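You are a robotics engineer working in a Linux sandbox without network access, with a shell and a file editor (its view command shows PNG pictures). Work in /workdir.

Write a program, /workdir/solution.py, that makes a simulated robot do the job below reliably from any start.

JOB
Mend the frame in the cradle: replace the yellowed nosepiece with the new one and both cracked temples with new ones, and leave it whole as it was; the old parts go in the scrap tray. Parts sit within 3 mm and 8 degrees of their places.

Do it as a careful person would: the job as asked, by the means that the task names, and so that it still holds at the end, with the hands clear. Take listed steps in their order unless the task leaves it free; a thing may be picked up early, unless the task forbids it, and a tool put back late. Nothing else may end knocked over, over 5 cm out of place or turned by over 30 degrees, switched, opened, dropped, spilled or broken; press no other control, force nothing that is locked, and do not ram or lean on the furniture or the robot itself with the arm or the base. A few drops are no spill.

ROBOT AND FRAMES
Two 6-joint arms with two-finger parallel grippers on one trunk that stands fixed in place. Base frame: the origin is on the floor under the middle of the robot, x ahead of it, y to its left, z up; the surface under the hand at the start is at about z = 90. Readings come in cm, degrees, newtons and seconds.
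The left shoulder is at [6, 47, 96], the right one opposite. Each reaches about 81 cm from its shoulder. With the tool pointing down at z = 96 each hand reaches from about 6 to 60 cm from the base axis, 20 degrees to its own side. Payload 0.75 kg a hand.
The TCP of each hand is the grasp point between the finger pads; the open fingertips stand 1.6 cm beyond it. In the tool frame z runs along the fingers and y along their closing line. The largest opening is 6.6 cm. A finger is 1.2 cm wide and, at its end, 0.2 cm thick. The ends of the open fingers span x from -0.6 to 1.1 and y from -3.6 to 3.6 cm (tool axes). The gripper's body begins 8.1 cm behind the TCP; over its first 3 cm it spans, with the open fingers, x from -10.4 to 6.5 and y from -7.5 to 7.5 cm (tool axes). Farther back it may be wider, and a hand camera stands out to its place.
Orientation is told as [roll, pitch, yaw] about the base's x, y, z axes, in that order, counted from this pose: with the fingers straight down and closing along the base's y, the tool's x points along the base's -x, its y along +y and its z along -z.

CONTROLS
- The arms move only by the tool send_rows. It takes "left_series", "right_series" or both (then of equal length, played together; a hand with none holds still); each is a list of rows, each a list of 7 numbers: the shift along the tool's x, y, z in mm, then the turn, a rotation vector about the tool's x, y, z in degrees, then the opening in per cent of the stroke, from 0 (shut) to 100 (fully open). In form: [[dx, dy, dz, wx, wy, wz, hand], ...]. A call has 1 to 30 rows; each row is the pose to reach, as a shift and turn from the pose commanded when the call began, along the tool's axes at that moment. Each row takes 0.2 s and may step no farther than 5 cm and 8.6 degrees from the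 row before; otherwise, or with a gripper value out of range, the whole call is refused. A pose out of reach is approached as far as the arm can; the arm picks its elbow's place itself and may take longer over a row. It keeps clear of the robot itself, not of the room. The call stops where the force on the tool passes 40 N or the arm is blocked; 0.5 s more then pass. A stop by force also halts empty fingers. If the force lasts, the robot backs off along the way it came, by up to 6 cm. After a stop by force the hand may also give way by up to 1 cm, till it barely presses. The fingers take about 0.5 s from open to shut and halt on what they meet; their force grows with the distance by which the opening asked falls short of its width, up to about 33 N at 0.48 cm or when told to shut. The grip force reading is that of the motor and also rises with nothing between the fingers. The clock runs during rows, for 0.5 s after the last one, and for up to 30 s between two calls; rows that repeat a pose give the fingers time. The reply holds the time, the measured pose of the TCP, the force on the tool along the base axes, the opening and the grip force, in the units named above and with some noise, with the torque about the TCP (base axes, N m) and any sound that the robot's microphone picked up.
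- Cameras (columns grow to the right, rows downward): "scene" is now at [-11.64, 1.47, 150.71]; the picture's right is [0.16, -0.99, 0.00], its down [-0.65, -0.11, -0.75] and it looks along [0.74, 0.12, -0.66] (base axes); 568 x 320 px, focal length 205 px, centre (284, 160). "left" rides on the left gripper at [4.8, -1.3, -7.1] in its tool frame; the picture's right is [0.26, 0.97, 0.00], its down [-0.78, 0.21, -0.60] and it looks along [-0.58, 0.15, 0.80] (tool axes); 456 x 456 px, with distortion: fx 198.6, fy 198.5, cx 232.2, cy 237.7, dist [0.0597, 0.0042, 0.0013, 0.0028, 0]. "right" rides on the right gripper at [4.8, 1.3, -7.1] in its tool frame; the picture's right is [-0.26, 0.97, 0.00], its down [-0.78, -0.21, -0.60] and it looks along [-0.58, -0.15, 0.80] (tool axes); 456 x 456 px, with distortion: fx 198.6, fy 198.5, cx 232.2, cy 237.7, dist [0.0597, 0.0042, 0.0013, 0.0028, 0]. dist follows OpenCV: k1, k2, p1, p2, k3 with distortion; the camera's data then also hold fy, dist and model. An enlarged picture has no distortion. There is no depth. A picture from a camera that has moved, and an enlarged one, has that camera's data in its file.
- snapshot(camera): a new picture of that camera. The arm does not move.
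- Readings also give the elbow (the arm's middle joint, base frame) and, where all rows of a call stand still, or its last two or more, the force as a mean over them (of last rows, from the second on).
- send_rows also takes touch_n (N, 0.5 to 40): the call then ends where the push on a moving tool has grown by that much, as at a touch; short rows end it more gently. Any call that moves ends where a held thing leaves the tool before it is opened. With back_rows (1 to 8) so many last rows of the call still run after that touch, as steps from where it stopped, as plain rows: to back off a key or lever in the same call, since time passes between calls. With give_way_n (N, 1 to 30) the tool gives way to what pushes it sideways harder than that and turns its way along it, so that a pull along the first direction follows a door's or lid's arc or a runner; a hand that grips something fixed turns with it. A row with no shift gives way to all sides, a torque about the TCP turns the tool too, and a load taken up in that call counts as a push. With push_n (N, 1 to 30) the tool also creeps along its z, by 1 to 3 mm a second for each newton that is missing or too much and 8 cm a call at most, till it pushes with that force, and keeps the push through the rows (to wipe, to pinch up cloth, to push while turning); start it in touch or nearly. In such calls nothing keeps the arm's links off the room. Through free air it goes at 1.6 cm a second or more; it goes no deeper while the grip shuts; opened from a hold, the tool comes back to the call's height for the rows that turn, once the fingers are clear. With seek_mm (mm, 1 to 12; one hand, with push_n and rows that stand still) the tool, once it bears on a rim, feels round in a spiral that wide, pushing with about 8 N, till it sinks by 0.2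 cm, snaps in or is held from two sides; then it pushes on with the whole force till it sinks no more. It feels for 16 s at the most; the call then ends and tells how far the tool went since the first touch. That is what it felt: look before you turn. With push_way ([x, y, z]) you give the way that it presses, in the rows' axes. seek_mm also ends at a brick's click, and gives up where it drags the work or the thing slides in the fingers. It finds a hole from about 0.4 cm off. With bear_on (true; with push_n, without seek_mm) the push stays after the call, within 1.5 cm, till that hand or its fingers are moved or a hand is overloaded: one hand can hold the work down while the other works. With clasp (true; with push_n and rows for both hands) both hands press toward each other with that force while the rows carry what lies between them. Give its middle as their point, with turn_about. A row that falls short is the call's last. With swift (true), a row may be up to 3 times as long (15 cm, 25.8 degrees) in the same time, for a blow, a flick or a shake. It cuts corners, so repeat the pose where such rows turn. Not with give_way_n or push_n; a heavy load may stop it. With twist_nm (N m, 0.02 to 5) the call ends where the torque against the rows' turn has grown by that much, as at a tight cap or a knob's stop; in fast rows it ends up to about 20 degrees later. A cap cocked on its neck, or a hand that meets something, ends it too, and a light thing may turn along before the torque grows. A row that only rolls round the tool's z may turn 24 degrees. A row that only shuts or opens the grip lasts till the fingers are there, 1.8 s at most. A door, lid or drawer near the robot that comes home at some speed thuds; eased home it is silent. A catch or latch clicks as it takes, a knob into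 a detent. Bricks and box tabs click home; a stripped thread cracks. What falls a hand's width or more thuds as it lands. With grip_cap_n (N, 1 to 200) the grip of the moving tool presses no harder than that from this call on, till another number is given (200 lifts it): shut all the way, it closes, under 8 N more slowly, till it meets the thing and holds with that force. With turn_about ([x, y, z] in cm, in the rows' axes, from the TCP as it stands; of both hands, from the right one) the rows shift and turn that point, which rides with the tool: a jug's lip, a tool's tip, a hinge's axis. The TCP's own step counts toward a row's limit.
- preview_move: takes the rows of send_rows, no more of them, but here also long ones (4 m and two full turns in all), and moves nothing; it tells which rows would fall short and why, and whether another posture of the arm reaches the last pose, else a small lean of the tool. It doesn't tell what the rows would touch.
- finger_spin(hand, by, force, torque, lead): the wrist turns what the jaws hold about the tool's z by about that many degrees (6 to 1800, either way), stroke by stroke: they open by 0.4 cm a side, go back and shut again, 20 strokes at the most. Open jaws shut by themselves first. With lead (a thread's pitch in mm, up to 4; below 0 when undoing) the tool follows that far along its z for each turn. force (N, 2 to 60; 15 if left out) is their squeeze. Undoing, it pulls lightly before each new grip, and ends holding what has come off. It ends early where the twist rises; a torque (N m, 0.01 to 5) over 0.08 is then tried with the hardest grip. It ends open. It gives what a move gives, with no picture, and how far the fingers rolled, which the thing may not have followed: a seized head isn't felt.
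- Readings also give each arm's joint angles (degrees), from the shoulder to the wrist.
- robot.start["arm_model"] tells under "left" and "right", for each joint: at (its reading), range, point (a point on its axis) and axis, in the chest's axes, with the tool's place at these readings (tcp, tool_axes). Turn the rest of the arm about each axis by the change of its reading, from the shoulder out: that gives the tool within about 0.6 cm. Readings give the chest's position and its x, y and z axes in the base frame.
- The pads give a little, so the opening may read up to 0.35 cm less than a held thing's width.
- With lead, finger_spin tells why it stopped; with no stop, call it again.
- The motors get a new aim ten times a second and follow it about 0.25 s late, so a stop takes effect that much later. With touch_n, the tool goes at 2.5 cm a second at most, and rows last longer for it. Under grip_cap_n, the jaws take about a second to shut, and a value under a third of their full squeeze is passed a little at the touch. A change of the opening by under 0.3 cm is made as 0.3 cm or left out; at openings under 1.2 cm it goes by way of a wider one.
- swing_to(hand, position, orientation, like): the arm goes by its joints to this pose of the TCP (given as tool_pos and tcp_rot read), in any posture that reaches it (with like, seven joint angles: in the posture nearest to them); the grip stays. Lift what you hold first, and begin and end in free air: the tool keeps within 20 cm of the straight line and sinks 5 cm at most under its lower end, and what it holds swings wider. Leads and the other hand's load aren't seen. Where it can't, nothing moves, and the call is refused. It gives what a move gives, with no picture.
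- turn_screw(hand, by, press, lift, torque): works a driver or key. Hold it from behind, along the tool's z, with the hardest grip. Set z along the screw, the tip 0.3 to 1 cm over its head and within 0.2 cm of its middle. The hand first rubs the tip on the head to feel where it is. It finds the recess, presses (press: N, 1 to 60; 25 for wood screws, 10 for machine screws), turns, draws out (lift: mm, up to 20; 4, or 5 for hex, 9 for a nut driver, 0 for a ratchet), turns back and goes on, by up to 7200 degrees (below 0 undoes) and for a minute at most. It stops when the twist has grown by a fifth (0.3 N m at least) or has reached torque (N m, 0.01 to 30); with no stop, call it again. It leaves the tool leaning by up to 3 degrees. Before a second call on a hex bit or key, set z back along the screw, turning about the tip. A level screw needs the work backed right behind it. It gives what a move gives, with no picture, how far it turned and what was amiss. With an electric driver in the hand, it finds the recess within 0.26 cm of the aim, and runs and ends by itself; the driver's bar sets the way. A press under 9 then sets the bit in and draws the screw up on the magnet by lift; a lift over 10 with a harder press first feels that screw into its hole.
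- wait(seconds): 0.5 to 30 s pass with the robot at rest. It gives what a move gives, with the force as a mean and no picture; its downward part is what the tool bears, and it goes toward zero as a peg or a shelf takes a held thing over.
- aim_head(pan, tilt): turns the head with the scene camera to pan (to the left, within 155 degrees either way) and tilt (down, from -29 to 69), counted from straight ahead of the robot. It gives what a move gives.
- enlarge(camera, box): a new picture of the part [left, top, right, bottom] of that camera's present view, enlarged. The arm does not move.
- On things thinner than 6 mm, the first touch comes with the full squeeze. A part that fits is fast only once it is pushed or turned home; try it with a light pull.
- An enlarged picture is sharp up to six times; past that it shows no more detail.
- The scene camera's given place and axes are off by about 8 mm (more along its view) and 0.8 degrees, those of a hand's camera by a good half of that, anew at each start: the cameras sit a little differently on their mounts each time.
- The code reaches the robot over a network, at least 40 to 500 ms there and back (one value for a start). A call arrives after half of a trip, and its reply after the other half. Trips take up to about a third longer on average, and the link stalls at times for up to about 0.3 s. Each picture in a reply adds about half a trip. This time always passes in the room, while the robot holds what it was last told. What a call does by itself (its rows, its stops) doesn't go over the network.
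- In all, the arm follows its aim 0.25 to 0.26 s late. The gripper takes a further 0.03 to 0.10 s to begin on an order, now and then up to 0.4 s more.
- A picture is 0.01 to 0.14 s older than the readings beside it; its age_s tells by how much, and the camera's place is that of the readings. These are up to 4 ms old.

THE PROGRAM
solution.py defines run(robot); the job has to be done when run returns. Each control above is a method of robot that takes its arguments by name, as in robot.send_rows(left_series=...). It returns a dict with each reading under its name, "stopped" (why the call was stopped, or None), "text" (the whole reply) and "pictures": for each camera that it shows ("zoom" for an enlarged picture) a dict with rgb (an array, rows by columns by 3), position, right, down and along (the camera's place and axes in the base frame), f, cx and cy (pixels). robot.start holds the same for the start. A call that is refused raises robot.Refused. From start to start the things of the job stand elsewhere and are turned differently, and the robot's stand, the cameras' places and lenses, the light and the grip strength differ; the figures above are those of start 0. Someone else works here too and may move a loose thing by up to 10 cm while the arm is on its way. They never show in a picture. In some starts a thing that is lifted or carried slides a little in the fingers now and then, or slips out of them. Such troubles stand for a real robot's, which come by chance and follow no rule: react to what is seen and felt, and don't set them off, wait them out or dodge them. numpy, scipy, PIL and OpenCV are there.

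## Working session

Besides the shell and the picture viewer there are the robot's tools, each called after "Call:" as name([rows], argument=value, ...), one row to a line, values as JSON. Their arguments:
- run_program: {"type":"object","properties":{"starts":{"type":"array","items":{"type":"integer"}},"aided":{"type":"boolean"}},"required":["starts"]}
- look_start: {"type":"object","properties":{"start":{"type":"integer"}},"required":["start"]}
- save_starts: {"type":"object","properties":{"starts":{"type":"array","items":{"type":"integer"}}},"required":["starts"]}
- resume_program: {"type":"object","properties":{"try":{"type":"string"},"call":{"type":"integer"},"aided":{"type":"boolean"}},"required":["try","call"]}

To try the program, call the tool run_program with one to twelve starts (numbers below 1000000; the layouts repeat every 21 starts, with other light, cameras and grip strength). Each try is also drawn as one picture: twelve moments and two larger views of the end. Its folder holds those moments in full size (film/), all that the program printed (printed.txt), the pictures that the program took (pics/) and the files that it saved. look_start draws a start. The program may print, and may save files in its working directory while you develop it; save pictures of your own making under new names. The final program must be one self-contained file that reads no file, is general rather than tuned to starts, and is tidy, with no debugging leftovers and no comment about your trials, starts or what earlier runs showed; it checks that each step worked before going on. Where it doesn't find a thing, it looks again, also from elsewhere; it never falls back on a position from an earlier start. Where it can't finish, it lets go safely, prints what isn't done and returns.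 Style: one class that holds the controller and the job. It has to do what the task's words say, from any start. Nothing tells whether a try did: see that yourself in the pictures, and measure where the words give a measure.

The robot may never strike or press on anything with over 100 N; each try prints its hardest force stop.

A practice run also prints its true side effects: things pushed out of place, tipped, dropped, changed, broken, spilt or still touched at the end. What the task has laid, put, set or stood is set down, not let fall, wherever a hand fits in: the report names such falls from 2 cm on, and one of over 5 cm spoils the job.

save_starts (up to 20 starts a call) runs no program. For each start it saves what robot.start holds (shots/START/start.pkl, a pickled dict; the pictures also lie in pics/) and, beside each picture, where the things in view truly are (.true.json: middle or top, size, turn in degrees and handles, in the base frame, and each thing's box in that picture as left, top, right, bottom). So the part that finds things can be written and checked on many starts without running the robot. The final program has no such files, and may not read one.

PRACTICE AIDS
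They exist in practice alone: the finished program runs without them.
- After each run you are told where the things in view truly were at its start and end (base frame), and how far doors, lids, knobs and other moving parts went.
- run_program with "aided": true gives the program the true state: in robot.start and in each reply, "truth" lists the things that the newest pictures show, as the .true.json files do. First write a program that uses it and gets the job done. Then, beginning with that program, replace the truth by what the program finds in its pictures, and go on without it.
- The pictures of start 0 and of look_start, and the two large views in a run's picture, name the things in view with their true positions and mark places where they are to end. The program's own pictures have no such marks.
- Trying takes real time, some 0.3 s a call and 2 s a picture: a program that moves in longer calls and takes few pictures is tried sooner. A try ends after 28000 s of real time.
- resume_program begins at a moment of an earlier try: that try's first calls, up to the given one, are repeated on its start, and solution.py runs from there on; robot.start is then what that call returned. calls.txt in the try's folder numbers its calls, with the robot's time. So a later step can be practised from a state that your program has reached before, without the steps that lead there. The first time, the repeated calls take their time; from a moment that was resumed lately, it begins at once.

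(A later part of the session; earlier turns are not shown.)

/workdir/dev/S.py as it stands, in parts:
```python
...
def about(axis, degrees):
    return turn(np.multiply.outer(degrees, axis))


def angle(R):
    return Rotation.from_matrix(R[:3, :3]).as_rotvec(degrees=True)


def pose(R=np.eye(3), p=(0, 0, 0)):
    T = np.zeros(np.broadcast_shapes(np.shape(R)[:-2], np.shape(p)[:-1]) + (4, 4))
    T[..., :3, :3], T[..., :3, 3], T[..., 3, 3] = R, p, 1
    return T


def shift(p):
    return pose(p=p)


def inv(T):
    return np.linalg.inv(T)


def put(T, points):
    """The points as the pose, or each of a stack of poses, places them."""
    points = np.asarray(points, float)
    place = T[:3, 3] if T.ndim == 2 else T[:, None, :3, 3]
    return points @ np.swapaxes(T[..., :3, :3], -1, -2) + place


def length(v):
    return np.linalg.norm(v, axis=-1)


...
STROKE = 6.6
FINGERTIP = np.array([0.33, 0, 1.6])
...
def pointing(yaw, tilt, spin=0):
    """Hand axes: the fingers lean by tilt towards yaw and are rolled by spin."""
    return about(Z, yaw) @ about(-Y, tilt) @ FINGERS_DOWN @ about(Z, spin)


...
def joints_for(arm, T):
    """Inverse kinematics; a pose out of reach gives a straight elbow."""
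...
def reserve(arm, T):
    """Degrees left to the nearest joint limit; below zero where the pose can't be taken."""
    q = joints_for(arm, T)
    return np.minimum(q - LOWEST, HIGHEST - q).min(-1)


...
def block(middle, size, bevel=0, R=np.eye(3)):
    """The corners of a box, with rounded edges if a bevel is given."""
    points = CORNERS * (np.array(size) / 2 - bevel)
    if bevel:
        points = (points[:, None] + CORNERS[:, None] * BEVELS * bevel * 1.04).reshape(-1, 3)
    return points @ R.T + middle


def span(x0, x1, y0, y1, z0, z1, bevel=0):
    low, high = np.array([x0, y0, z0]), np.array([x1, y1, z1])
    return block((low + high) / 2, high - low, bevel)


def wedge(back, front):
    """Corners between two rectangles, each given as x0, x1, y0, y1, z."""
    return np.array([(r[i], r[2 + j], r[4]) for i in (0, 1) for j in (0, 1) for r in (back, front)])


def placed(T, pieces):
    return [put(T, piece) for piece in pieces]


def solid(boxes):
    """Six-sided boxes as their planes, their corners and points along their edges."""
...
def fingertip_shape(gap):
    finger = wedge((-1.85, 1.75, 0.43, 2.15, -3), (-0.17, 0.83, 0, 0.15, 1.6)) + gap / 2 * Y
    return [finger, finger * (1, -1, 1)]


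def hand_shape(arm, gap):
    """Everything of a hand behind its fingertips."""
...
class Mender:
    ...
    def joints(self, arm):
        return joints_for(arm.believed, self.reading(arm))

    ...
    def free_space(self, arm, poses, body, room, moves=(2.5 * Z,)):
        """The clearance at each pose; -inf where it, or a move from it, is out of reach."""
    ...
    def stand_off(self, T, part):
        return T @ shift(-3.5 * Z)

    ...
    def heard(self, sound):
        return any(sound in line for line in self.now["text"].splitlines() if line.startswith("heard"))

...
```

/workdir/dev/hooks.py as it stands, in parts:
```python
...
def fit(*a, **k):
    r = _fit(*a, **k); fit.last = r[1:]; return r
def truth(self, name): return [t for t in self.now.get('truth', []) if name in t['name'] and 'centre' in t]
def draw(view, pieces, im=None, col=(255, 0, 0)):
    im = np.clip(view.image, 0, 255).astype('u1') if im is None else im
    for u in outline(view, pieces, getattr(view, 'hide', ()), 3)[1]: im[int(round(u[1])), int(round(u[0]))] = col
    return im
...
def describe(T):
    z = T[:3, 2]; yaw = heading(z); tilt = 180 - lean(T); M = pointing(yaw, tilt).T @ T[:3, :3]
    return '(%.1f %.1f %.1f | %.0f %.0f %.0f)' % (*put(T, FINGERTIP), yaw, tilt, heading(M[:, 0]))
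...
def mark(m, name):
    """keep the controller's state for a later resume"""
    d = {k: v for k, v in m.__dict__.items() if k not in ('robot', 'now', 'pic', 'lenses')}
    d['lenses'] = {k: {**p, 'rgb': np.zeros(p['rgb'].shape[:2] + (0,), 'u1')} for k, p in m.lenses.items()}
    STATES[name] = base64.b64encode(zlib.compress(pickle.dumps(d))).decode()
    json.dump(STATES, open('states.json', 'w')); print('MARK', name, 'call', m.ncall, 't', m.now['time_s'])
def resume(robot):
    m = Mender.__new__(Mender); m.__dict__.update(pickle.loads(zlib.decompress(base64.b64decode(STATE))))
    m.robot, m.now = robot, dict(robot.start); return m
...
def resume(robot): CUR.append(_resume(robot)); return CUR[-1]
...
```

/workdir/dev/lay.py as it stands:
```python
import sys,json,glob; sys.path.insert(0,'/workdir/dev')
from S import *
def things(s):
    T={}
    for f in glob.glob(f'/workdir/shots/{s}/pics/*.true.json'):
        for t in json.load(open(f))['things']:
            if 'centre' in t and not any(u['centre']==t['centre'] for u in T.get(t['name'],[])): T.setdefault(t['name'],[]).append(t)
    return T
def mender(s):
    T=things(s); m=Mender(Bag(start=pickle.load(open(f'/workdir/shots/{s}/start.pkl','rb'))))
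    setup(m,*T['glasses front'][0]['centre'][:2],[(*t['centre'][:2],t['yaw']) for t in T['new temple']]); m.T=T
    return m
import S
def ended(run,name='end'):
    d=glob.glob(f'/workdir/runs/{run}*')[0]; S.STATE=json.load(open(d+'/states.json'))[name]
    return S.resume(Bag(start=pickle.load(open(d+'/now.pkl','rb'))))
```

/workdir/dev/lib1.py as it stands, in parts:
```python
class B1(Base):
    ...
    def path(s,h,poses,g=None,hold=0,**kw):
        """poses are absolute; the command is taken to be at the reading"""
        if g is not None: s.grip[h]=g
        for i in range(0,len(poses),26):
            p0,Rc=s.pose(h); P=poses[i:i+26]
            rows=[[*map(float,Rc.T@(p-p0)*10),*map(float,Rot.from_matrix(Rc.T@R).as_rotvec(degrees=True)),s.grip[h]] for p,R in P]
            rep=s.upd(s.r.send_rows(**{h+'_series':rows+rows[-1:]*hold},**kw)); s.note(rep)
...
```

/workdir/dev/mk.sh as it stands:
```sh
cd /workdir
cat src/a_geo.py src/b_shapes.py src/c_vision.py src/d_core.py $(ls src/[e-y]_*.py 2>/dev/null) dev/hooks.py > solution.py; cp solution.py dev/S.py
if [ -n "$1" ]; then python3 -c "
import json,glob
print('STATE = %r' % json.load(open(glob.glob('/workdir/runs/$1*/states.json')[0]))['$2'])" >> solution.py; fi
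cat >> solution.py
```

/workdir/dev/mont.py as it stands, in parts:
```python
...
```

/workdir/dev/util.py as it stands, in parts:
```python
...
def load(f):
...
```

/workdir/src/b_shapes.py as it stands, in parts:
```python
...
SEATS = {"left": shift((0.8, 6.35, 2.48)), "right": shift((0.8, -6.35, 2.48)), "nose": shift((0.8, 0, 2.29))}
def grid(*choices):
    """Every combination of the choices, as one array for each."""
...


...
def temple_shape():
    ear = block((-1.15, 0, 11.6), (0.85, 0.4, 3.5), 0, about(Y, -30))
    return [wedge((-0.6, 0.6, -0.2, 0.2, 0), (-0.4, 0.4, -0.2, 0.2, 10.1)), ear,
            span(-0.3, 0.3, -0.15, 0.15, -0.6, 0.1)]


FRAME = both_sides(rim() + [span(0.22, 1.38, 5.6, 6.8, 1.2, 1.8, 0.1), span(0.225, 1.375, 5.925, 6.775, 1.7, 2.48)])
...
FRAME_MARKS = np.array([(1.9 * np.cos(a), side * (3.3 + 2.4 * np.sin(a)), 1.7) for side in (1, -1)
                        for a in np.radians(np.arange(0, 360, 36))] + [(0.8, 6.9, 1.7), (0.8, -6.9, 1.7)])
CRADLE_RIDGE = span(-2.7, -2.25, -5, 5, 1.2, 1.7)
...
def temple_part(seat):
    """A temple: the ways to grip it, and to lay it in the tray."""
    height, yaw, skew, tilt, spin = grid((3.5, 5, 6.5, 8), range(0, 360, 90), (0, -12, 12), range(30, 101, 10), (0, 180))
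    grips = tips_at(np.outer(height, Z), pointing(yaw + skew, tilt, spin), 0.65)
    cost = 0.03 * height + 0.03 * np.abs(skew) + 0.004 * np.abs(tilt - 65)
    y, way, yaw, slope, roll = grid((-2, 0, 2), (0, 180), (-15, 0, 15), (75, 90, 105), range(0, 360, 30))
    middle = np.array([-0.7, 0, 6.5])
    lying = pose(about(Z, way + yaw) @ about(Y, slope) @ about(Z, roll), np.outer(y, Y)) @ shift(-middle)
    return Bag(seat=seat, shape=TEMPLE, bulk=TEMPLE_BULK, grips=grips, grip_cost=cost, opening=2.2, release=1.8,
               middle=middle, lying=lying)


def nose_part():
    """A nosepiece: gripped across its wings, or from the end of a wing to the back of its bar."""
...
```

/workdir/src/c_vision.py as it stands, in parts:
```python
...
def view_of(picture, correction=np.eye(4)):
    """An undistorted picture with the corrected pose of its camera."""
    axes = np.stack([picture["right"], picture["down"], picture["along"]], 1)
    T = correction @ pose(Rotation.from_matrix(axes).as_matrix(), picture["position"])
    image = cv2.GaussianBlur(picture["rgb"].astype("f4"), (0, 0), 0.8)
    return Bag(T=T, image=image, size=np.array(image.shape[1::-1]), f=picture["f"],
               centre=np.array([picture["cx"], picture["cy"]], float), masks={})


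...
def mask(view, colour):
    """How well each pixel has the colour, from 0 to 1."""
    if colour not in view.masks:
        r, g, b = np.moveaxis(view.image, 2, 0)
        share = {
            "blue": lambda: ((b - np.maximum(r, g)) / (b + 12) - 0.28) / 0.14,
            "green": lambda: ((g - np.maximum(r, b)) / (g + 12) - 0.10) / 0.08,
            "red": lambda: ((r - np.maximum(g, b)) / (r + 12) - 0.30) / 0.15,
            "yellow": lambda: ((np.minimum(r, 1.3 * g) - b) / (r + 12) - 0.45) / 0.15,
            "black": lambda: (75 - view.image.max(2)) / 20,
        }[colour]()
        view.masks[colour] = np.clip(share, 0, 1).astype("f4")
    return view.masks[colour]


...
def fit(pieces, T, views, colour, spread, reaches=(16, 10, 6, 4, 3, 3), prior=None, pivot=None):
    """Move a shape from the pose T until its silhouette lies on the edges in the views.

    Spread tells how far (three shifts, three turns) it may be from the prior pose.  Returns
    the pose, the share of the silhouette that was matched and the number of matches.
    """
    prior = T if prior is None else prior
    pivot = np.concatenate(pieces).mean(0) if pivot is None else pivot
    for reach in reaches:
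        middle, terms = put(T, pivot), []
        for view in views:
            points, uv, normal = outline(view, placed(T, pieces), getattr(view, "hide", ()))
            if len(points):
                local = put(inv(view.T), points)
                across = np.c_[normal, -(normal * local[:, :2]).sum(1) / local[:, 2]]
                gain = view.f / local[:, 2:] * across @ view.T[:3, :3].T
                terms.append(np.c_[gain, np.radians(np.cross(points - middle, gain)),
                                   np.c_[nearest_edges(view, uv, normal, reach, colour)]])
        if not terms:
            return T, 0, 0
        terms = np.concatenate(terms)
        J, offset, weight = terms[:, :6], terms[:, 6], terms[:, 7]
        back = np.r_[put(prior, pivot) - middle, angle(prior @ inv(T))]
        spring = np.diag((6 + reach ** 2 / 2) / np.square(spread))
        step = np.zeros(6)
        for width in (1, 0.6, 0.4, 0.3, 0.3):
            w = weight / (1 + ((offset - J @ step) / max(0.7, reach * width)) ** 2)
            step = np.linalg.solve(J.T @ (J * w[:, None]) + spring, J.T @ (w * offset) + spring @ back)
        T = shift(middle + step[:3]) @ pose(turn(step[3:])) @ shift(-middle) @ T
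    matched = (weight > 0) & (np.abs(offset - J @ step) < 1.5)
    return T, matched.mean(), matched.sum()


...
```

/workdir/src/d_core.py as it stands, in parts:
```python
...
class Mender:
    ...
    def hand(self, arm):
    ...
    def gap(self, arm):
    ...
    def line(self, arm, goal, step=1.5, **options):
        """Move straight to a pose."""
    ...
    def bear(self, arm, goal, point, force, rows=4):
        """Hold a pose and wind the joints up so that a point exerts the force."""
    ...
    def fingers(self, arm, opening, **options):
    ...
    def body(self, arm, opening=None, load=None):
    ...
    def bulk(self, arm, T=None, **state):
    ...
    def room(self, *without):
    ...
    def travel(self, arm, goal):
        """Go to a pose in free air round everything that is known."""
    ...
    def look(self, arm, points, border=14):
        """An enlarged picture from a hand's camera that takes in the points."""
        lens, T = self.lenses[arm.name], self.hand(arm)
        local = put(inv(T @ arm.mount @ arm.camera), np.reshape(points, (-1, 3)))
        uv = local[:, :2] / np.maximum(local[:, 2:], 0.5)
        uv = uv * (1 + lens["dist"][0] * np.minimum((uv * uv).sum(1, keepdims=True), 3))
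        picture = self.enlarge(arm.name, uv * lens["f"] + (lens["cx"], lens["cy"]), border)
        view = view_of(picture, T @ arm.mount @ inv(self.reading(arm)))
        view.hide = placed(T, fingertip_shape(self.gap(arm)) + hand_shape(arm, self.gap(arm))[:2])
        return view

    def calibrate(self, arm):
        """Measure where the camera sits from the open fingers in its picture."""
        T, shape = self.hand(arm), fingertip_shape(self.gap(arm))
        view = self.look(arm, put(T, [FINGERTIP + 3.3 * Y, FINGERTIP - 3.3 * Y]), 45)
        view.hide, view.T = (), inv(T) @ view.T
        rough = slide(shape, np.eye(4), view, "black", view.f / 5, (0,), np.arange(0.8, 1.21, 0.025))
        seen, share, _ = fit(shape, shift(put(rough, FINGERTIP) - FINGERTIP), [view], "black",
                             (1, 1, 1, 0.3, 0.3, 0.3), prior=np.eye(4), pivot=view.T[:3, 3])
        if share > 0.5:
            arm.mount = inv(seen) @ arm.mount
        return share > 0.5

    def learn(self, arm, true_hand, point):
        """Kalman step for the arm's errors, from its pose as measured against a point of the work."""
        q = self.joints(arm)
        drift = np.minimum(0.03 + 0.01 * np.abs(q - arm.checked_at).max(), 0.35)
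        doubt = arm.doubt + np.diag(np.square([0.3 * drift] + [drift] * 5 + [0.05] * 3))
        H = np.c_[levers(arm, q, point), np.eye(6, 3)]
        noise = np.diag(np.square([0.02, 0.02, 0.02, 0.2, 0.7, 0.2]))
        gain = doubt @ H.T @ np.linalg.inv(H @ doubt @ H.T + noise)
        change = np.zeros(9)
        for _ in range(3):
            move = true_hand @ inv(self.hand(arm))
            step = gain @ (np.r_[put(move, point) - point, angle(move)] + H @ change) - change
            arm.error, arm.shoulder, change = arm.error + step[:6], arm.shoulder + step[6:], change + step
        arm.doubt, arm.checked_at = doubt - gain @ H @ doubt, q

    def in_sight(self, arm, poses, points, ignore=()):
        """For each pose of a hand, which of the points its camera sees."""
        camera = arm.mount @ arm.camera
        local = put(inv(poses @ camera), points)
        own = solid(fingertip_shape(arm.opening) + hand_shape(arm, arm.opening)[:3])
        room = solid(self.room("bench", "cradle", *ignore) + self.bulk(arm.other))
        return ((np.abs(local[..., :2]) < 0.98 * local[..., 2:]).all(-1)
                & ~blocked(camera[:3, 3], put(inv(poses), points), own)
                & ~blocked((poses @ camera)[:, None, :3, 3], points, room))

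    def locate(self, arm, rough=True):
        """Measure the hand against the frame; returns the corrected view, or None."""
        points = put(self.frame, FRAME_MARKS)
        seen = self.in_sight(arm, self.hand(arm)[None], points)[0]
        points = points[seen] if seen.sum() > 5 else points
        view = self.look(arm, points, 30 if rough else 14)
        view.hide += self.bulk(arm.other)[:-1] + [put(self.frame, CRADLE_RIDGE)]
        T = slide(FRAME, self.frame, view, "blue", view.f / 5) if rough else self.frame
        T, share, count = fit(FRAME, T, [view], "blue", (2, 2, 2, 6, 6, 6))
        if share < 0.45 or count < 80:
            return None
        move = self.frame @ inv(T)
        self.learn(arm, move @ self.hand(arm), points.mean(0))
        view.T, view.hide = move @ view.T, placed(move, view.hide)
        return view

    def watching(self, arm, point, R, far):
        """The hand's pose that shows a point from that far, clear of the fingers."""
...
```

View /workdir/dev/m.png

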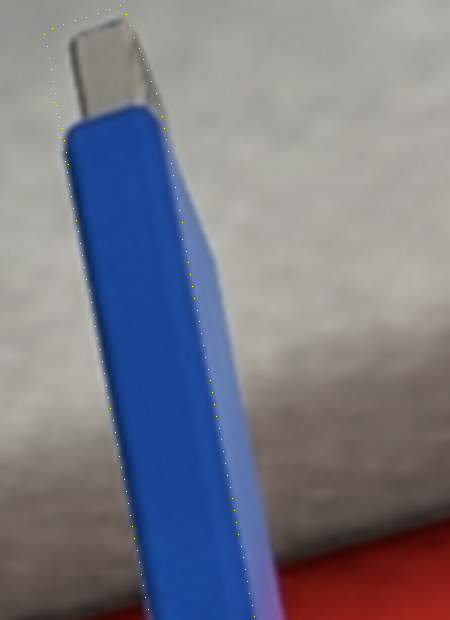

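```bash
cd /workdir; python3 - <<'E'
s=open('src/c_vision.py').read()
s=s.replace('''/ (b + 12) - 0.28) / 0.14,''','''/ (b + 12) - 0.19) / 0.16,''')
s=s.replace('''            "black": lambda: (75 - view.image.max(2)) / 20,
''','''            "black": lambda: (75 - view.image.max(2)) / 20,
            "white": lambda: (view.image.min(2) / np.median(view.image.min(2)) - 1.15) / 0.15,
''')
s=s.replace('''    Spread tells how far (three shifts, three turns) it may be from the prior pose.  Returns
    the pose, the share of the silhouette that was matched and the number of matches.
''','''    Spread tells how far (three shifts, three turns) it may be from the prior pose.  Returns the
    pose, the share and number of silhouette samples matched, and the covariance about the pivot.
''')
s=s.replace('''            return T, 0, 0
''','''            return Bag(T=T, share=0, count=0)
''')
s=s.replace('''    return T, matched.mean(), matched.sum()''','''    doubt = np.linalg.inv(J[matched].T @ J[matched] / 9 + np.diag(1 / np.square(spread)))
    return Bag(T=T, share=matched.mean(), count=matched.sum(), doubt=doubt)''')
s=s.replace('getattr(view, "hide", ())','view.hide').replace("float), masks={})","float), masks={}, hide=[])")
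open('src/c_vision.py','w').write(s)

s=open('src/d_core.py').read()
s=s.replace('''        seen, share, _ = fit(shape, shift(put(rough, FINGERTIP) - FINGERTIP), [view], "black",
                             (1, 1, 1, 0.3, 0.3, 0.3), prior=np.eye(4), pivot=view.T[:3, 3])
        if share > 0.5:
            arm.mount = inv(seen) @ arm.mount
        return share > 0.5
''','''        seen = fit(shape, shift(put(rough, FINGERTIP) - FINGERTIP), [view], "black",
                   (1, 1, 1, 0.3, 0.3, 0.3), prior=np.eye(4), pivot=view.T[:3, 3])
        if seen.share > 0.5:
            arm.mount = inv(seen.T) @ arm.mount
        return seen.share > 0.5
''')
s=s.replace("def learn(self, arm, true_hand, point):","def learn(self, arm, true_hand, point, noise):")
s=s.replace("noise = np.diag(np.square([0.02, 0.02, 0.02, 0.2, 0.7, 0.2]))","noise = noise + np.diag(np.square([0.015, 0.015, 0.015, 0.15, 0.3, 0.15]))")
s=s.replace('''        T, share, count = fit(FRAME, T, [view], "blue", (2, 2, 2, 6, 6, 6))
        if share < 0.45 or count < 80:
            return None
        move = self.frame @ inv(T)
        self.learn(arm, move @ self.hand(arm), points.mean(0))
''','''        pivot = put(inv(self.frame), points.mean(0))
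        seen = fit(FRAME, T, [view], "blue", (2, 2, 2, 6, 6, 6) if rough else (0.4, 0.4, 0.4, 1, 1, 1), pivot=pivot)
        if seen.share < 0.55 or seen.count < 80:
            return None
        move = self.frame @ inv(seen.T)
        self.learn(arm, move @ self.hand(arm), points.mean(0), seen.doubt)
''')
s=s.replace('''        view.hide += self.bulk(arm.other)[:-1] + [put(self.frame, CRADLE_RIDGE)]
''','''        screens = view.hide
        view.hide = screens + [put(self.frame, CRADLE_RIDGE)] + self.fitted_and_held()
''')
s=s.replace("view.T, view.hide = move @ view.T, placed(move, view.hide)","view.T, view.hide = move @ view.T, placed(move, screens)")
s=s.replace('''        view.hide = placed(T, fingertip_shape(self.gap(arm)) + hand_shape(arm, self.gap(arm))[:2])
''','''        view.hide = placed(T, fingertip_shape(self.gap(arm)) + hand_shape(arm, self.gap(arm))[:2])
        view.hide += placed(self.hand(arm.other), fingertip_shape(self.gap(arm.other)) + hand_shape(arm.other, self.gap(arm.other)))
''')
s=s.replace('''    def locate(self, arm, rough=True):''','''    def fitted_and_held(self):
        held = [placed(self.hand(arm) @ arm.load.in_hand, arm.load.bulk) for arm in self.arms if arm.load]
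        return sum(held + [self.things.get(seat, []) for seat in SEATS], [])

    def locate(self, arm, rough=True):''')
open('src/d_core.py','w').write(s)

s=open('src/b_shapes.py').read()
s=s.replace('''    ear = block((-1.15, 0, 11.6), (0.85, 0.4, 3.5), 0, about(Y, -30))
    return [wedge((-0.6, 0.6, -0.2, 0.2, 0), (-0.4, 0.4, -0.2, 0.2, 10.1)), ear,
            span(-0.3, 0.3, -0.15, 0.15, -0.6, 0.1)]''','''    ear = block((-1.22, 0, 11.61), (0.86, 0.39, 3.55), 0, about(Y, -32.5))
    return [wedge((-0.555, 0.555, -0.195, 0.195, 0), (-0.34, 0.34, -0.195, 0.195, 10.18)), ear,
            span(-0.29, 0.29, -0.14, 0.14, -0.58, 0.1)]''')
s=s.replace("               middle=middle, lying=lying)\n\n\ndef nose","               middle=middle, lying=lying, peg=0.58, colour='blue', marks=np.array([(0, 0, z) for z in (-0.6, 1, 2.5, 7, 10)] + [(-2.2, 0, 13.2)]))\n\n\ndef nose")
s=s.replace("               middle=middle, lying=lying)","               middle=middle, lying=lying, peg=0.5, colour=None, marks=np.array([(0, 0, -0.5), (0.3, 0.7, 1.1), (0.3, -0.7, 1.1), (-1.6, 1, 1.1), (-1.6, -1, 1.1), (-1.6, 1, 0.1), (-1.6, -1, 0.1)]))")
open('src/b_shapes.py','w').write(s)
s=open('dev/hooks.py').read()
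s=s.replace("fit.last = r[1:]","fit.last = (round(float(r.share), 2), int(r.count))")
open('dev/hooks.py','w').write(s)
E
cat > src/f_fit.py <<'E'

    # ---- fitting the new parts

    def lookout(self, arm, T):
        """A pose from which the other hand sees the part go in, across this hand's line of sight."""
        part, other = arm.load, arm.other
        at = T @ part.in_hand
        yaw, tilt, spin, far = grid(range(-140, 141, 15), range(10, 61, 10), (0, -35, 35, 180), (14, 18, 23, 29))
        aim = 0.6 * put(at, part.middle / 3) + 0.4 * put(self.frame, (0, 0, 1.5))
        poses = self.watching(other, aim, pointing(yaw, tilt, spin), far)
        poses = poses[reserve(other, poses) > 2]
        sweep = [box for U in (T, shift(3 * Z) @ T, self.stand_off(T, part)) for box in self.bulk(arm, U)]
        gaps = self.free_space(other, poses, self.body(other, STROKE), self.room() + sweep, ())
        poses, gaps = poses[gaps > 1.5], gaps[gaps > 1.5]
        screens = placed(T, hand_shape(arm, arm.opening) + fingertip_shape(arm.opening))
        frame_seen = self.in_sight(other, poses, put(self.frame, FRAME_MARKS), screens).mean(1)
        part_seen = self.in_sight(other, poses, put(at, part.marks), screens)
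        mine, theirs = at[:3, 3] - (T @ arm.camera)[:3, 3], at[:3, 3] - (poses @ other.camera)[:, :3, 3]
        across = length(np.cross(mine / length(mine), theirs / length(theirs)[:, None]))
        merit = (np.minimum(frame_seen, 0.7) + part_seen.mean(1) + 0.5 * part_seen[:, 0] + 1.5 * across
                 + 0.1 * np.minimum(gaps, 3.5) - 0.03 * length(theirs))
        return poses[np.argsort(-merit)]

    def sight_load(self, arm):
        """Measure the held part against the frame with both cameras."""
        part, views = arm.load, []
        for eye in self.arms:
            whole = self.locate(eye, rough=False) or self.locate(eye)
            if whole:
                views.append(self.look(eye, put(self.hand(arm) @ part.in_hand, part.marks), 12))
                views[-1].T = whole.T
                views[-1].hide = whole.hide + [box for seat in SEATS for box in self.things.get(seat, [])]
        T = self.hand(arm) @ part.in_hand
        spread = (0.3, 0.3, 0.3, 3, 3, 2)
        seen = fit(part.shape[:-1] if part.colour else part.shape, T, views, part.colour, spread, (30, 20, 12, 8, 5), pivot=0 * Z)
        seen = fit(part.shape, seen.T, views, None, spread, (5, 4, 3), prior=T, pivot=0 * Z)
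        self.views = views
        if len(views) < 2 or seen.share < 0.4:
            return False
        part.in_hand = inv(self.hand(arm)) @ seen.T
        return True

    def offset(self, arm):
        """Where the tip of the held part's peg is from the mouth of its socket."""
        part = arm.load
        return put(inv(self.frame @ SEATS[part.seat]) @ self.hand(arm) @ part.in_hand, -part.peg * Z)

    def over_seat(self, arm, height):
        """The hand's pose that holds the peg's tip that high over the socket's mouth."""
        part = arm.load
        return self.frame @ SEATS[part.seat] @ shift((height + part.peg) * Z) @ inv(part.in_hand)
E
python3 - <<'E'
s=open('/workdir/src/d_core.py').read()
s=s.replace("def in_sight(self, arm, poses, points, ignore=()):","def in_sight(self, arm, poses, points, screens=None):")
s=s.replace('''solid(self.room("bench", "cradle", *ignore) + self.bulk(arm.other))''','''solid(self.room("bench", "cradle") + (screens or self.bulk(arm.other)))''')
open('/workdir/src/d_core.py','w').write(s)
E
cat >> dev/hooks.py <<'E'
def rel(m, arm):
    T = inv(m.frame @ SEATS[arm.load.seat]) @ m.hand(arm) @ arm.load.in_hand
    return '%s %s' % (m.offset(arm), angle(T).round(1))
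def show(m, arm, name):
    P = placed(m.hand(arm) @ arm.load.in_hand, arm.load.shape)
    Image.fromarray(np.concatenate([draw(v, placed(m.frame, FRAME), draw(v, P, None, (255, 255, 0))) for v in m.views], 1)).save(name + '.png')
E
bash dev/mk.sh 018 picked <<'E'
def test(robot):
    m=resume(robot); a=m.right; h=m.left; ih=a.load.in_hand; a.load=p=temple_part('left'); p.in_hand=ih
    T=m.over_seat(a,0)
    print(reserve(a,T)); L=m.lookout(a,T); print([describe(l) for l in L[:3]])
    m.travel(a,m.over_seat(a,2.5)); m.travel(h,L[0])
    for k,z in enumerate((1.6,.8,.3)):
        m.line(a,m.over_seat(a,z)); print(z,'arrived',rel(m,a)); print('  ',m.sight_load(a),fit.last,rel(m,a)); show(m,a,'s%d'%k)
    mark(m,'above')
    m.line(a,m.over_seat(a,-.4),.2,learn=False); print('down',rel(m,a)); print('  ',m.sight_load(a),fit.last,rel(m,a)); show(m,a,'s3')
    T=m.over_seat(a,-p.peg)
    for f in range(2,30,3):
        m.bear(a,T,p.in_hand[:3,3],-f*Z,2); print(f,rel(m,a),m.now['right_ft_force'])
        if m.heard('click'): break
    print('  ',m.sight_load(a),fit.last,rel(m,a)); show(m,a,'s4')
    m.bear(a,m.hand(a),p.in_hand[:3,3],0*Z,2); m.fingers(a,2.2); T=m.hand(a); a.load=None
    m.line(a,m.stand_off(T,p))
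E
```

```text
(no output)
```

Call:
resume_program(try="018_start0", call=184)

```text
start 0: the program ran to its end; ended at 325 s after 0 calls; force stops 0; side effects: mend left is still touched; picture: runs/019_start0/film.png
truly, at the start (base frame, cm): glasses front middle [40.0, -1.0, 91.8], turned -90.0 degrees; new nosepiece middle [49.3, -25.4, 90.6], turned 81.0 degrees; new temple middle [39.6, -15.2, 97.9], turned -103.0 degrees; new temple middle [38.5, -19.9, 97.9], turned -103.0 degrees; cracked temple middle [39.9, 5.4, 98.9], turned -90.0 degrees; cracked temple middle [39.9, -7.3, 98.9], turned -90.0 degrees; scrap tray top [39.5, 17.5, 90.4], turned -90.0 degrees; spares board middle [35.6, -16.8, 91.7], turned -103.0 degrees; scrap tray middle [39.5, 17.5, 91.7], turned -90.0 degrees; blue round glasses left temple middle [55.4, -14.5, 92.9], turned to 0.0 degrees (shut 85.0, open 0.0); optical screwdriver middle [54.7, 17.4, 90.5], turned -84.0 degrees; glasses middle [62.0, -22.0, 92.5], turned 0.0 degrees; job tray middle [62.0, -14.0, 92.1], turned 0.0 degrees; right bench top drawer middle [41.6, -2.0, 77.3], slid to -0.0 (shut 0.0, open 29.0); black glasses case lid middle [57.0, 36.0, 94.6], turned to -0.0 degrees (shut 0.0, open 105.0); blue round glasses right temple middle [68.6, -14.5, 92.9], turned to 0.0 degrees (shut 85.0, open 0.0)
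truly, at the end (base frame, cm): glasses front middle [40.0, -1.1, 91.8], turned -91.0 degrees; new nosepiece middle [49.3, -25.4, 90.6], turned 81.0 degrees; new temple middle [39.5, -15.4, 101.8], turned -103.0 degrees; new temple middle [38.3, -20.1, 97.9], turned -104.0 degrees; yellowed nosepiece middle [39.4, 18.0, 91.3], turned -97.0 degrees; cracked temple middle [40.0, 17.8, 90.6], turned 73.0 degrees; cracked temple middle [40.9, 20.4, 90.9], turned -165.0 degrees; scrap tray top [39.5, 17.5, 90.4], turned -90.0 degrees; spares board middle [35.5, -16.9, 91.7], turned -104.0 degrees; job tray middle [62.0, -14.0, 92.1], turned 0.0 degrees; glasses middle [62.0, -22.0, 92.5], turned 0.0 degrees; right bench top drawer middle [41.6, -2.0, 77.3], slid to -0.0 (shut 0.0, open 29.0); blue round glasses right temple middle [68.6, -14.5, 92.9], turned to 0.0 degrees (shut 85.0, open 0.0); scrap tray middle [39.5, 17.5, 91.7], turned -90.0 degrees; nose pad pliers middle [64.7, 8.1, 90.5], turned 80.0 degrees; nose pad pliers arm middle [66.7, 7.4, 90.5], turned to -0.0 degrees (shut 0.0, open 25.0)
truly, parts that move: blue round glasses left temple turns from 85 (shut) to 0 (open) degrees: 0 at the start, 0 to 0 on the way, 0 at the end; right bench top drawer slides from 0 (shut) to 290 (open) mm: -0 at the start, -0 to -0 on the way, -0 at the end; black glasses case lid turns from 0 (shut) to 105 (open) degrees: -0 at the start, -0 to -0 on the way, -0 at the end; blue round glasses right temple turns from 85 (shut) to 0 (open) degrees: 0 at the start, 0 to 0 on the way, 0 at the end; nose pad pliers arm turns from 0 (shut) to 25 (open) degrees: -0 at the start, -0 to -0 on the way, -0 at the end
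11.899782526745177
Traceback (most recent call last):
  File "solution.py", line 1026, in run
    try: test(robot)
         ~~~~^^^^^^^
  File "solution.py", line 1040, in test
    print(reserve(a,T)); L=m.lookout(a,T); print([describe(l) for l in L[:3]])
                           ~~~~~~~~~^^^^^
  File "solution.py", line 917, in lookout
    poses = self.watching(other, aim, pointing(yaw, tilt, spin), far)
  File "solution.py", line 728, in watching
    return pose(R, point - R @ (arm.camera[:3, 3] + np.multiply.outer(far, [-0.2, 0.08 * arm.side, 0.976])))
                           ~~^~~~~~~~~~~~~~~~~~~~~~~~~~~~~~~~~~~~~~~~~~~~~~~~~~~~~~~~~~~~~~~~~~~~~~~~~~~~~~
ValueError: matmul: Input operand 1 has a mismatch in its core dimension 0, with gufunc signature (n?,k),(k,m?)->(n?,m?) (size 1824 is different from 3)

MARK end call 184 t 324.9
```

```bash
cd /workdir; python3 - <<'E'
s=open('/workdir/src/d_core.py').read()
s=s.replace('''        return pose(R, point - R @ (arm.camera[:3, 3] + np.multiply.outer(far, [-0.2, 0.08 * arm.side, 0.976])))''','''        ahead = arm.camera[:3, 3] + np.multiply.outer(far, [-0.2, 0.08 * arm.side, 0.976])
        return pose(R, point) @ shift(-ahead)''')
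open('/workdir/src/d_core.py','w').write(s)
E
sed -n '/^def test/,$p' solution.py > /tmp/t.py; bash dev/mk.sh 018 picked < /tmp/t.py; cd dev; python3 - <<'E'
from lay import *
import time
m=ended('019'); a=m.right; T=m.over_seat(a,0); t=time.time(); L=m.lookout(a,T); print(time.time()-t,len(L),[describe(l) for l in L[:3]])
E
```

```text
0.1737501621246338 97 ['(44.4 8.8 98.9 | -125 60 -0)', '(42.3 9.9 98.7 | -110 60 35)', '(43.5 8.4 99.9 | -125 50 35)']
```

Call:
resume_program(try="018_start0", call=184)

```text
start 0: the program ran to its end; ended at 365 s after 39 calls; force stops 0; side effects: none; picture: runs/020_start0/film.png
truly, at the start (base frame, cm): glasses front middle [40.0, -1.0, 91.8], turned -90.0 degrees; new nosepiece middle [49.3, -25.4, 90.6], turned 81.0 degrees; new temple middle [39.6, -15.2, 97.9], turned -103.0 degrees; new temple middle [38.5, -19.9, 97.9], turned -103.0 degrees; cracked temple middle [39.9, 5.4, 98.9], turned -90.0 degrees; cracked temple middle [39.9, -7.3, 98.9], turned -90.0 degrees; scrap tray top [39.5, 17.5, 90.4], turned -90.0 degrees; spares board middle [35.6, -16.8, 91.7], turned -103.0 degrees; scrap tray middle [39.5, 17.5, 91.7], turned -90.0 degrees; blue round glasses left temple middle [55.4, -14.5, 92.9], turned to 0.0 degrees (shut 85.0, open 0.0); optical screwdriver middle [54.7, 17.4, 90.5], turned -84.0 degrees; glasses middle [62.0, -22.0, 92.5], turned 0.0 degrees; job tray middle [62.0, -14.0, 92.1], turned 0.0 degrees; right bench top drawer middle [41.6, -2.0, 77.3], slid to -0.0 (shut 0.0, open 29.0); black glasses case lid middle [57.0, 36.0, 94.6], turned to -0.0 degrees (shut 0.0, open 105.0); blue round glasses right temple middle [68.6, -14.5, 92.9], turned to 0.0 degrees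 (shut 85.0, open 0.0)
truly, at the end (base frame, cm): glasses front middle [40.0, -1.1, 91.8], turned -89.0 degrees; new nosepiece middle [49.3, -25.4, 90.6], turned 81.0 degrees; new temple middle [39.7, 5.3, 98.9], turned -91.0 degrees; new temple middle [38.3, -20.1, 97.9], turned -104.0 degrees; yellowed nosepiece middle [39.4, 18.0, 91.3], turned -97.0 degrees; cracked temple middle [40.0, 17.8, 90.6], turned 73.0 degrees; cracked temple middle [40.9, 20.4, 90.9], turned -165.0 degrees; scrap tray top [39.5, 17.5, 90.4], turned -90.0 degrees; scrap tray middle [39.5, 17.5, 91.7], turned -90.0 degrees; optical screwdriver middle [54.7, 17.4, 90.5], turned -84.0 degrees; nose pad pliers middle [64.7, 8.1, 90.5], turned 80.0 degrees; nose pad pliers arm middle [66.7, 7.4, 90.5], turned to -0.0 degrees (shut 0.0, open 25.0); right bench top drawer middle [41.6, -2.0, 77.3], slid to -0.0 (shut 0.0, open 29.0); spares board middle [35.5, -16.9, 91.7], turned -104.0 degrees; blue round glasses left temple middle [55.4, -14.5, 92.9], turned to 0.0 degrees (shut 85.0, open 0.0); black glasses case lid middle [57.0, 36.0, 94.6], turned to -0.0 degrees (shut 0.0, open 105.0)
truly, parts that move: blue round glasses left temple turns from 85 (shut) to 0 (open) degrees: 0 at the start, 0 to 0 on the way, 0 at the end; right bench top drawer slides from 0 (shut) to 290 (open) mm: -0 at the start, -0 to -0 on the way, -0 at the end; black glasses case lid turns from 0 (shut) to 105 (open) degrees: -0 at the start, -0 to -0 on the way, -0 at the end; blue round glasses right temple turns from 85 (shut) to 0 (open) degrees: 0 at the start, 0 to 0 on the way, 0 at the end; nose pad pliers arm turns from 0 (shut) to 25 (open) degrees: -0 at the start, -0 to -0 on the way, -0 at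 the end
11.899782526745177
['(44.4 8.8 98.9 | -125 60 -0)', '(42.3 9.9 98.7 | -110 60 35)', '(43.5 8.4 99.9 | -125 50 35)']
1.6 arrived [0.19 0.04 1.12] [-0.4  0.   0.2]
   True (0.8, 225) [0.31 0.1  1.05] [-0.3 -0.3  0.7]
0.8 arrived [ 0.06 -0.08  0.76] [ 0.1 -0.1 -0.1]
   True (0.82, 216) [-0.02 -0.03  0.73] [0.  0.1 0.5]
0.3 arrived [0.06 0.16 0.81] [ 0.6 -0.1 -0.3]
   True (0.88, 241) [0.11 0.14 0.74] [ 0.5 -0.1 -0.1]
MARK above call 201 t 340.4
down [ 0.09 -0.03 -0.5 ] [-0.  -0.3  0.1]
   True (0.79, 210) [ 0.03 -0.02 -0.42] [ 0.2 -0.4  0.3]
2 [-0.32 -0.04 -0.43] [-0.   0.4  0. ] [-5.9, -15.9, -2.5]
5 [-0.32  0.02 -0.44] [0.1 0.5 0. ] [-2.1, -5.2, 3.5]
8 [-0.27  0.03 -0.47] [-0.   0.3  0. ] [-4.1, -11.5, 5.8]
   >> 210 heard: snap
11 [-0.29  0.01 -0.56] [0.  0.3 0.2] [2.8, 9.7, 15.3]
14 [-0.29  0.01 -0.56] [-0.1  0.4  0. ] [-0.6, 2.1, 17.2]
17 [-0.28  0.01 -0.56] [-0.1  0.4  0. ] [-3.2, -10.7, 16.8]
20 [-0.27  0.01 -0.57] [-0.   0.4 -0.1] [3.5, 11.7, 26.4]
23 [-0.28  0.01 -0.57] [-0.   0.5 -0. ] [-5.2, -14.8, 22.0]
26 [-0.27  0.01 -0.57] [-0.   0.5 -0.1] [-5.7, -17.2, 25.8]
29 [-0.27 -0.01 -0.58] [-0.1  0.5 -0.1] [0.3, 0.2, 33.6]
   True (0.82, 211) [-0.01 -0.   -0.59] [ 0.  -0.1 -1.2]
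MARK end call 223 t 364.5
```

```bash
cd /workdir; cat >> dev/hooks.py <<'E'
_command = Mender.command; VERB = [0]
def command(self, arm, aims, **o):
    q0, l0 = self.joints(arm), arm.lead.copy(); r = _command(self, arm, aims, **o)
    if VERB[0]: print('     cmd', aims[-1] - q0 - l0, 'moved', self.joints(arm) - q0, 'lead', arm.lead)
    return r
Mender.command = command
E
bash dev/mk.sh 018 picked <<'E'
def test(robot):
    m=resume(robot); a=m.right; h=m.left; ih=a.load.in_hand; a.load=p=temple_part('left'); p.in_hand=ih
    T=m.over_seat(a,0); L=m.lookout(a,T)
    m.travel(a,m.over_seat(a,2.5)); m.travel(h,L[0]); VERB[0]=1; print(a.slack,m.joints(a)); print(joints_for(a,m.over_seat(a,0))-joints_for(a,m.over_seat(a,1)))
    for k,z in enumerate((1.6,.8,.3)):
        m.line(a,m.over_seat(a,z)); print(z,'arrived',rel(m,a)); q=m.joints(a); print('  ',m.sight_load(a),fit.last,rel(m,a),m.joints(a)-q)
    m.line(a,m.over_seat(a,-.4),.2,learn=False); print('down',rel(m,a));q=m.joints(a); print('  ',m.sight_load(a),fit.last,rel(m,a),m.joints(a)-q)
    T=m.over_seat(a,-p.peg)
    for f in range(2,30,3):
        m.bear(a,T,p.in_hand[:3,3],-f*Z,2); print(f,rel(m,a),m.now['right_ft_force'])
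        if m.heard('snap'): break
    m.bear(a,m.hand(a),p.in_hand[:3,3],0*Z,2); m.fingers(a,2.2); T=m.hand(a); a.load=None
    m.line(a,m.stand_off(T,p))
E
```

```text
(no output)
```

Call:
resume_program(try="018_start0", call=184)

```text
start 0: the program ran to its end; ended at 354 s after 29 calls; force stops 0; side effects: none; picture: runs/021_start0/film.png
truly, at the start (base frame, cm): glasses front middle [40.0, -1.0, 91.8], turned -90.0 degrees; new nosepiece middle [49.3, -25.4, 90.6], turned 81.0 degrees; new temple middle [39.6, -15.2, 97.9], turned -103.0 degrees; new temple middle [38.5, -19.9, 97.9], turned -103.0 degrees; cracked temple middle [39.9, 5.4, 98.9], turned -90.0 degrees; cracked temple middle [39.9, -7.3, 98.9], turned -90.0 degrees; scrap tray top [39.5, 17.5, 90.4], turned -90.0 degrees; spares board middle [35.6, -16.8, 91.7], turned -103.0 degrees; scrap tray middle [39.5, 17.5, 91.7], turned -90.0 degrees; blue round glasses left temple middle [55.4, -14.5, 92.9], turned to 0.0 degrees (shut 85.0, open 0.0); optical screwdriver middle [54.7, 17.4, 90.5], turned -84.0 degrees; glasses middle [62.0, -22.0, 92.5], turned 0.0 degrees; job tray middle [62.0, -14.0, 92.1], turned 0.0 degrees; right bench top drawer middle [41.6, -2.0, 77.3], slid to -0.0 (shut 0.0, open 29.0); black glasses case lid middle [57.0, 36.0, 94.6], turned to -0.0 degrees (shut 0.0, open 105.0); blue round glasses right temple middle [68.6, -14.5, 92.9], turned to 0.0 degrees (shut 85.0, open 0.0)
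truly, at the end (base frame, cm): glasses front middle [40.0, -1.0, 91.8], turned -90.0 degrees; new nosepiece middle [49.3, -25.4, 90.6], turned 81.0 degrees; new temple middle [39.9, 5.4, 98.9], turned -91.0 degrees; new temple middle [38.3, -20.1, 97.9], turned -104.0 degrees; yellowed nosepiece middle [39.4, 18.0, 91.3], turned -97.0 degrees; cracked temple middle [40.0, 17.8, 90.6], turned 73.0 degrees; cracked temple middle [40.9, 20.4, 90.9], turned -165.0 degrees; scrap tray top [39.5, 17.5, 90.4], turned -90.0 degrees; scrap tray middle [39.5, 17.5, 91.7], turned -90.0 degrees; optical screwdriver middle [54.7, 17.4, 90.5], turned -84.0 degrees; nose pad pliers middle [64.7, 8.1, 90.5], turned 80.0 degrees; nose pad pliers arm middle [66.7, 7.4, 90.5], turned to -0.0 degrees (shut 0.0, open 25.0); right bench top drawer middle [41.6, -2.0, 77.3], slid to -0.0 (shut 0.0, open 29.0); spares board middle [35.5, -16.9, 91.7], turned -104.0 degrees; blue round glasses left temple middle [55.4, -14.5, 92.9], turned to 0.0 degrees (shut 85.0, open 0.0); black glasses case lid middle [57.0, 36.0, 94.6], turned to -0.0 degrees (shut 0.0, open 105.0)
truly, parts that move: blue round glasses left temple turns from 85 (shut) to 0 (open) degrees: 0 at the start, 0 to 0 on the way, 0 at the end; right bench top drawer slides from 0 (shut) to 290 (open) mm: -0 at the start, -0 to -0 on the way, -0 at the end; black glasses case lid turns from 0 (shut) to 105 (open) degrees: -0 at the start, -0 to -0 on the way, -0 at the end; blue round glasses right temple turns from 85 (shut) to 0 (open) degrees: 0 at the start, 0 to 0 on the way, 0 at the end; nose pad pliers arm turns from 0 (shut) to 25 (open) degrees: -0 at the start, -0 to -0 on the way, -0 at the end
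[0.2  0.57 0.38 0.19 0.21 0.23] [ 70.66  51.49  29.7  -45.97  81.48  67.86]
[ 0.   -0.26  2.4  -0.3  -1.58  1.48]
     cmd [-0.46 -3.05  5.92 -0.62 -3.25  3.01] moved [-0.02 -1.32  5.24 -0.67 -3.13  2.71] lead [-0.24 -1.15  0.31  0.25  0.1   0.08]
1.6 arrived [0.12 0.06 1.06] [-0.4 -0.3  0.1]
   True (0.82, 227) [0.23 0.13 1.  ] [-0.3 -0.7  0.5] [0. 0. 0. 0. 0. 0.]
     cmd [-0.06 -0.42  0.84  0.85 -0.    0.73] moved [-0.12 -0.78  1.43  0.46 -0.46  0.53] lead [-0.13 -0.28 -0.23  0.27  0.3   0.41]
0.8 arrived [ 0.11 -0.04  0.9 ] [-0.1 -0.2  0.4]
   True (0.82, 221) [ 0.03 -0.02  0.78] [-0.3  0.1  1. ] [0. 0. 0. 0. 0. 0.]
     cmd [ 0.45  1.61  0.4  -0.68 -0.    1.53] moved [-0.03  0.19  0.15  0.11  0.32  0.98] lead [ 0.36  0.77  0.62 -0.65 -0.48  0.76]
0.3 arrived [-0.03 -0.13  0.44] [-0.1  0.5  0. ]
   True (0.88, 237) [ 0.02 -0.1   0.46] [-0.   0.4  0.3] [0. 0. 0. 0. 0. 0.]
     cmd [ 0.2   0.19  1.46 -0.67 -1.03  1.59] moved [ 0.17  0.33  1.04 -0.88 -0.78  2.01] lead [ 0.23  0.53  0.78  0.07 -0.42 -0.22]
down [ 0.12 -0.   -0.26] [ 0.3 -0.2 -0.5]
   True (0.78, 210) [ 0.04 -0.02 -0.2 ] [ 0.3 -0.3 -0.1] [0. 0. 0. 0. 0. 0.]
     cmd [-0.22  0.13 -0.42  0.67  0.29 -0.37] moved [ 0.02  0.32 -0.43  0.25  0.37 -0.13] lead [-0.04  0.47  0.38  0.27 -0.24 -0.04]
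2 [-0.06 -0.02 -0.37] [ 0.1  0.  -0.2] [-5.1, -13.6, -1.7]
     cmd [-0.    0.54  0.26  0.46  0.09 -0.  ] moved [ 0.02 -0.06  0.25 -0.   -0.21  0.15] lead [-0.06  1.07  0.39  0.73  0.06 -0.19]
5 [-0.08  0.01 -0.44] [ 0.2  0.  -0.1] [-4.9, -14.6, 0.8]
     cmd [-0.    0.54  0.26  0.46  0.09 -0.  ] moved [-0.    0.09 -0.13  0.01  0.03 -0.03] lead [-0.06  1.52  0.78  1.18  0.12 -0.15]
8 [-0.07  0.03 -0.46] [ 0.2  0.  -0.1] [-4.4, -11.6, 4.8]
   >> 210 heard: snap
     cmd [-0.    0.54  0.26  0.46  0.09 -0.  ] moved [ 0.    0.1  -0.   -0.03 -0.02 -0.05] lead [-0.06  1.96  1.05  1.68  0.23 -0.1 ]
11 [-0.06  0.03 -0.56] [ 0.1  0.  -0.1] [2.6, 8.3, 15.6]
     cmd [ 0.06 -1.96 -1.05 -1.68 -0.23  0.1 ] moved [-0.03 -0.06 -0.79  0.23  0.28 -0.41] lead [ 0.03  0.06  0.79 -0.23 -0.28  0.41]
     cmd [ 2.55 -3.15 -1.33 -0.05  3.97  0.  ] moved [ 2.29 -2.84  0.17 -0.05  3.29  0.46] lead [ 0.28 -0.25 -0.72 -0.23  0.4  -0.05]
MARK end call 213 t 353.8
```

```bash
cd /workdir; python3 dev/mont.py dev/m.png 3 1 runs/014_start0/pics/029_zoom.png runs/014_start0/pics/094_zoom.png runs/014_start0/pics/101_zoom.png; python3 - <<'E'
import sys; sys.path.insert(0,'dev')
from util import *
im=np.array(Image.open('runs/014_start0/pics/101_zoom.png').convert('RGB'))
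a=Image.open('dev/m.png'); b=Image.open('runs/015_start0/pics/108_scene.png').crop((190,110,420,240)).resize((807,456),Image.LANCZOS)
M=Image.new('RGB',(a.width+807,456)); M.paste(a,(0,0)); M.paste(b,(a.width,0)); M.save('dev/m.png')
E
```

```text
(no output)
```

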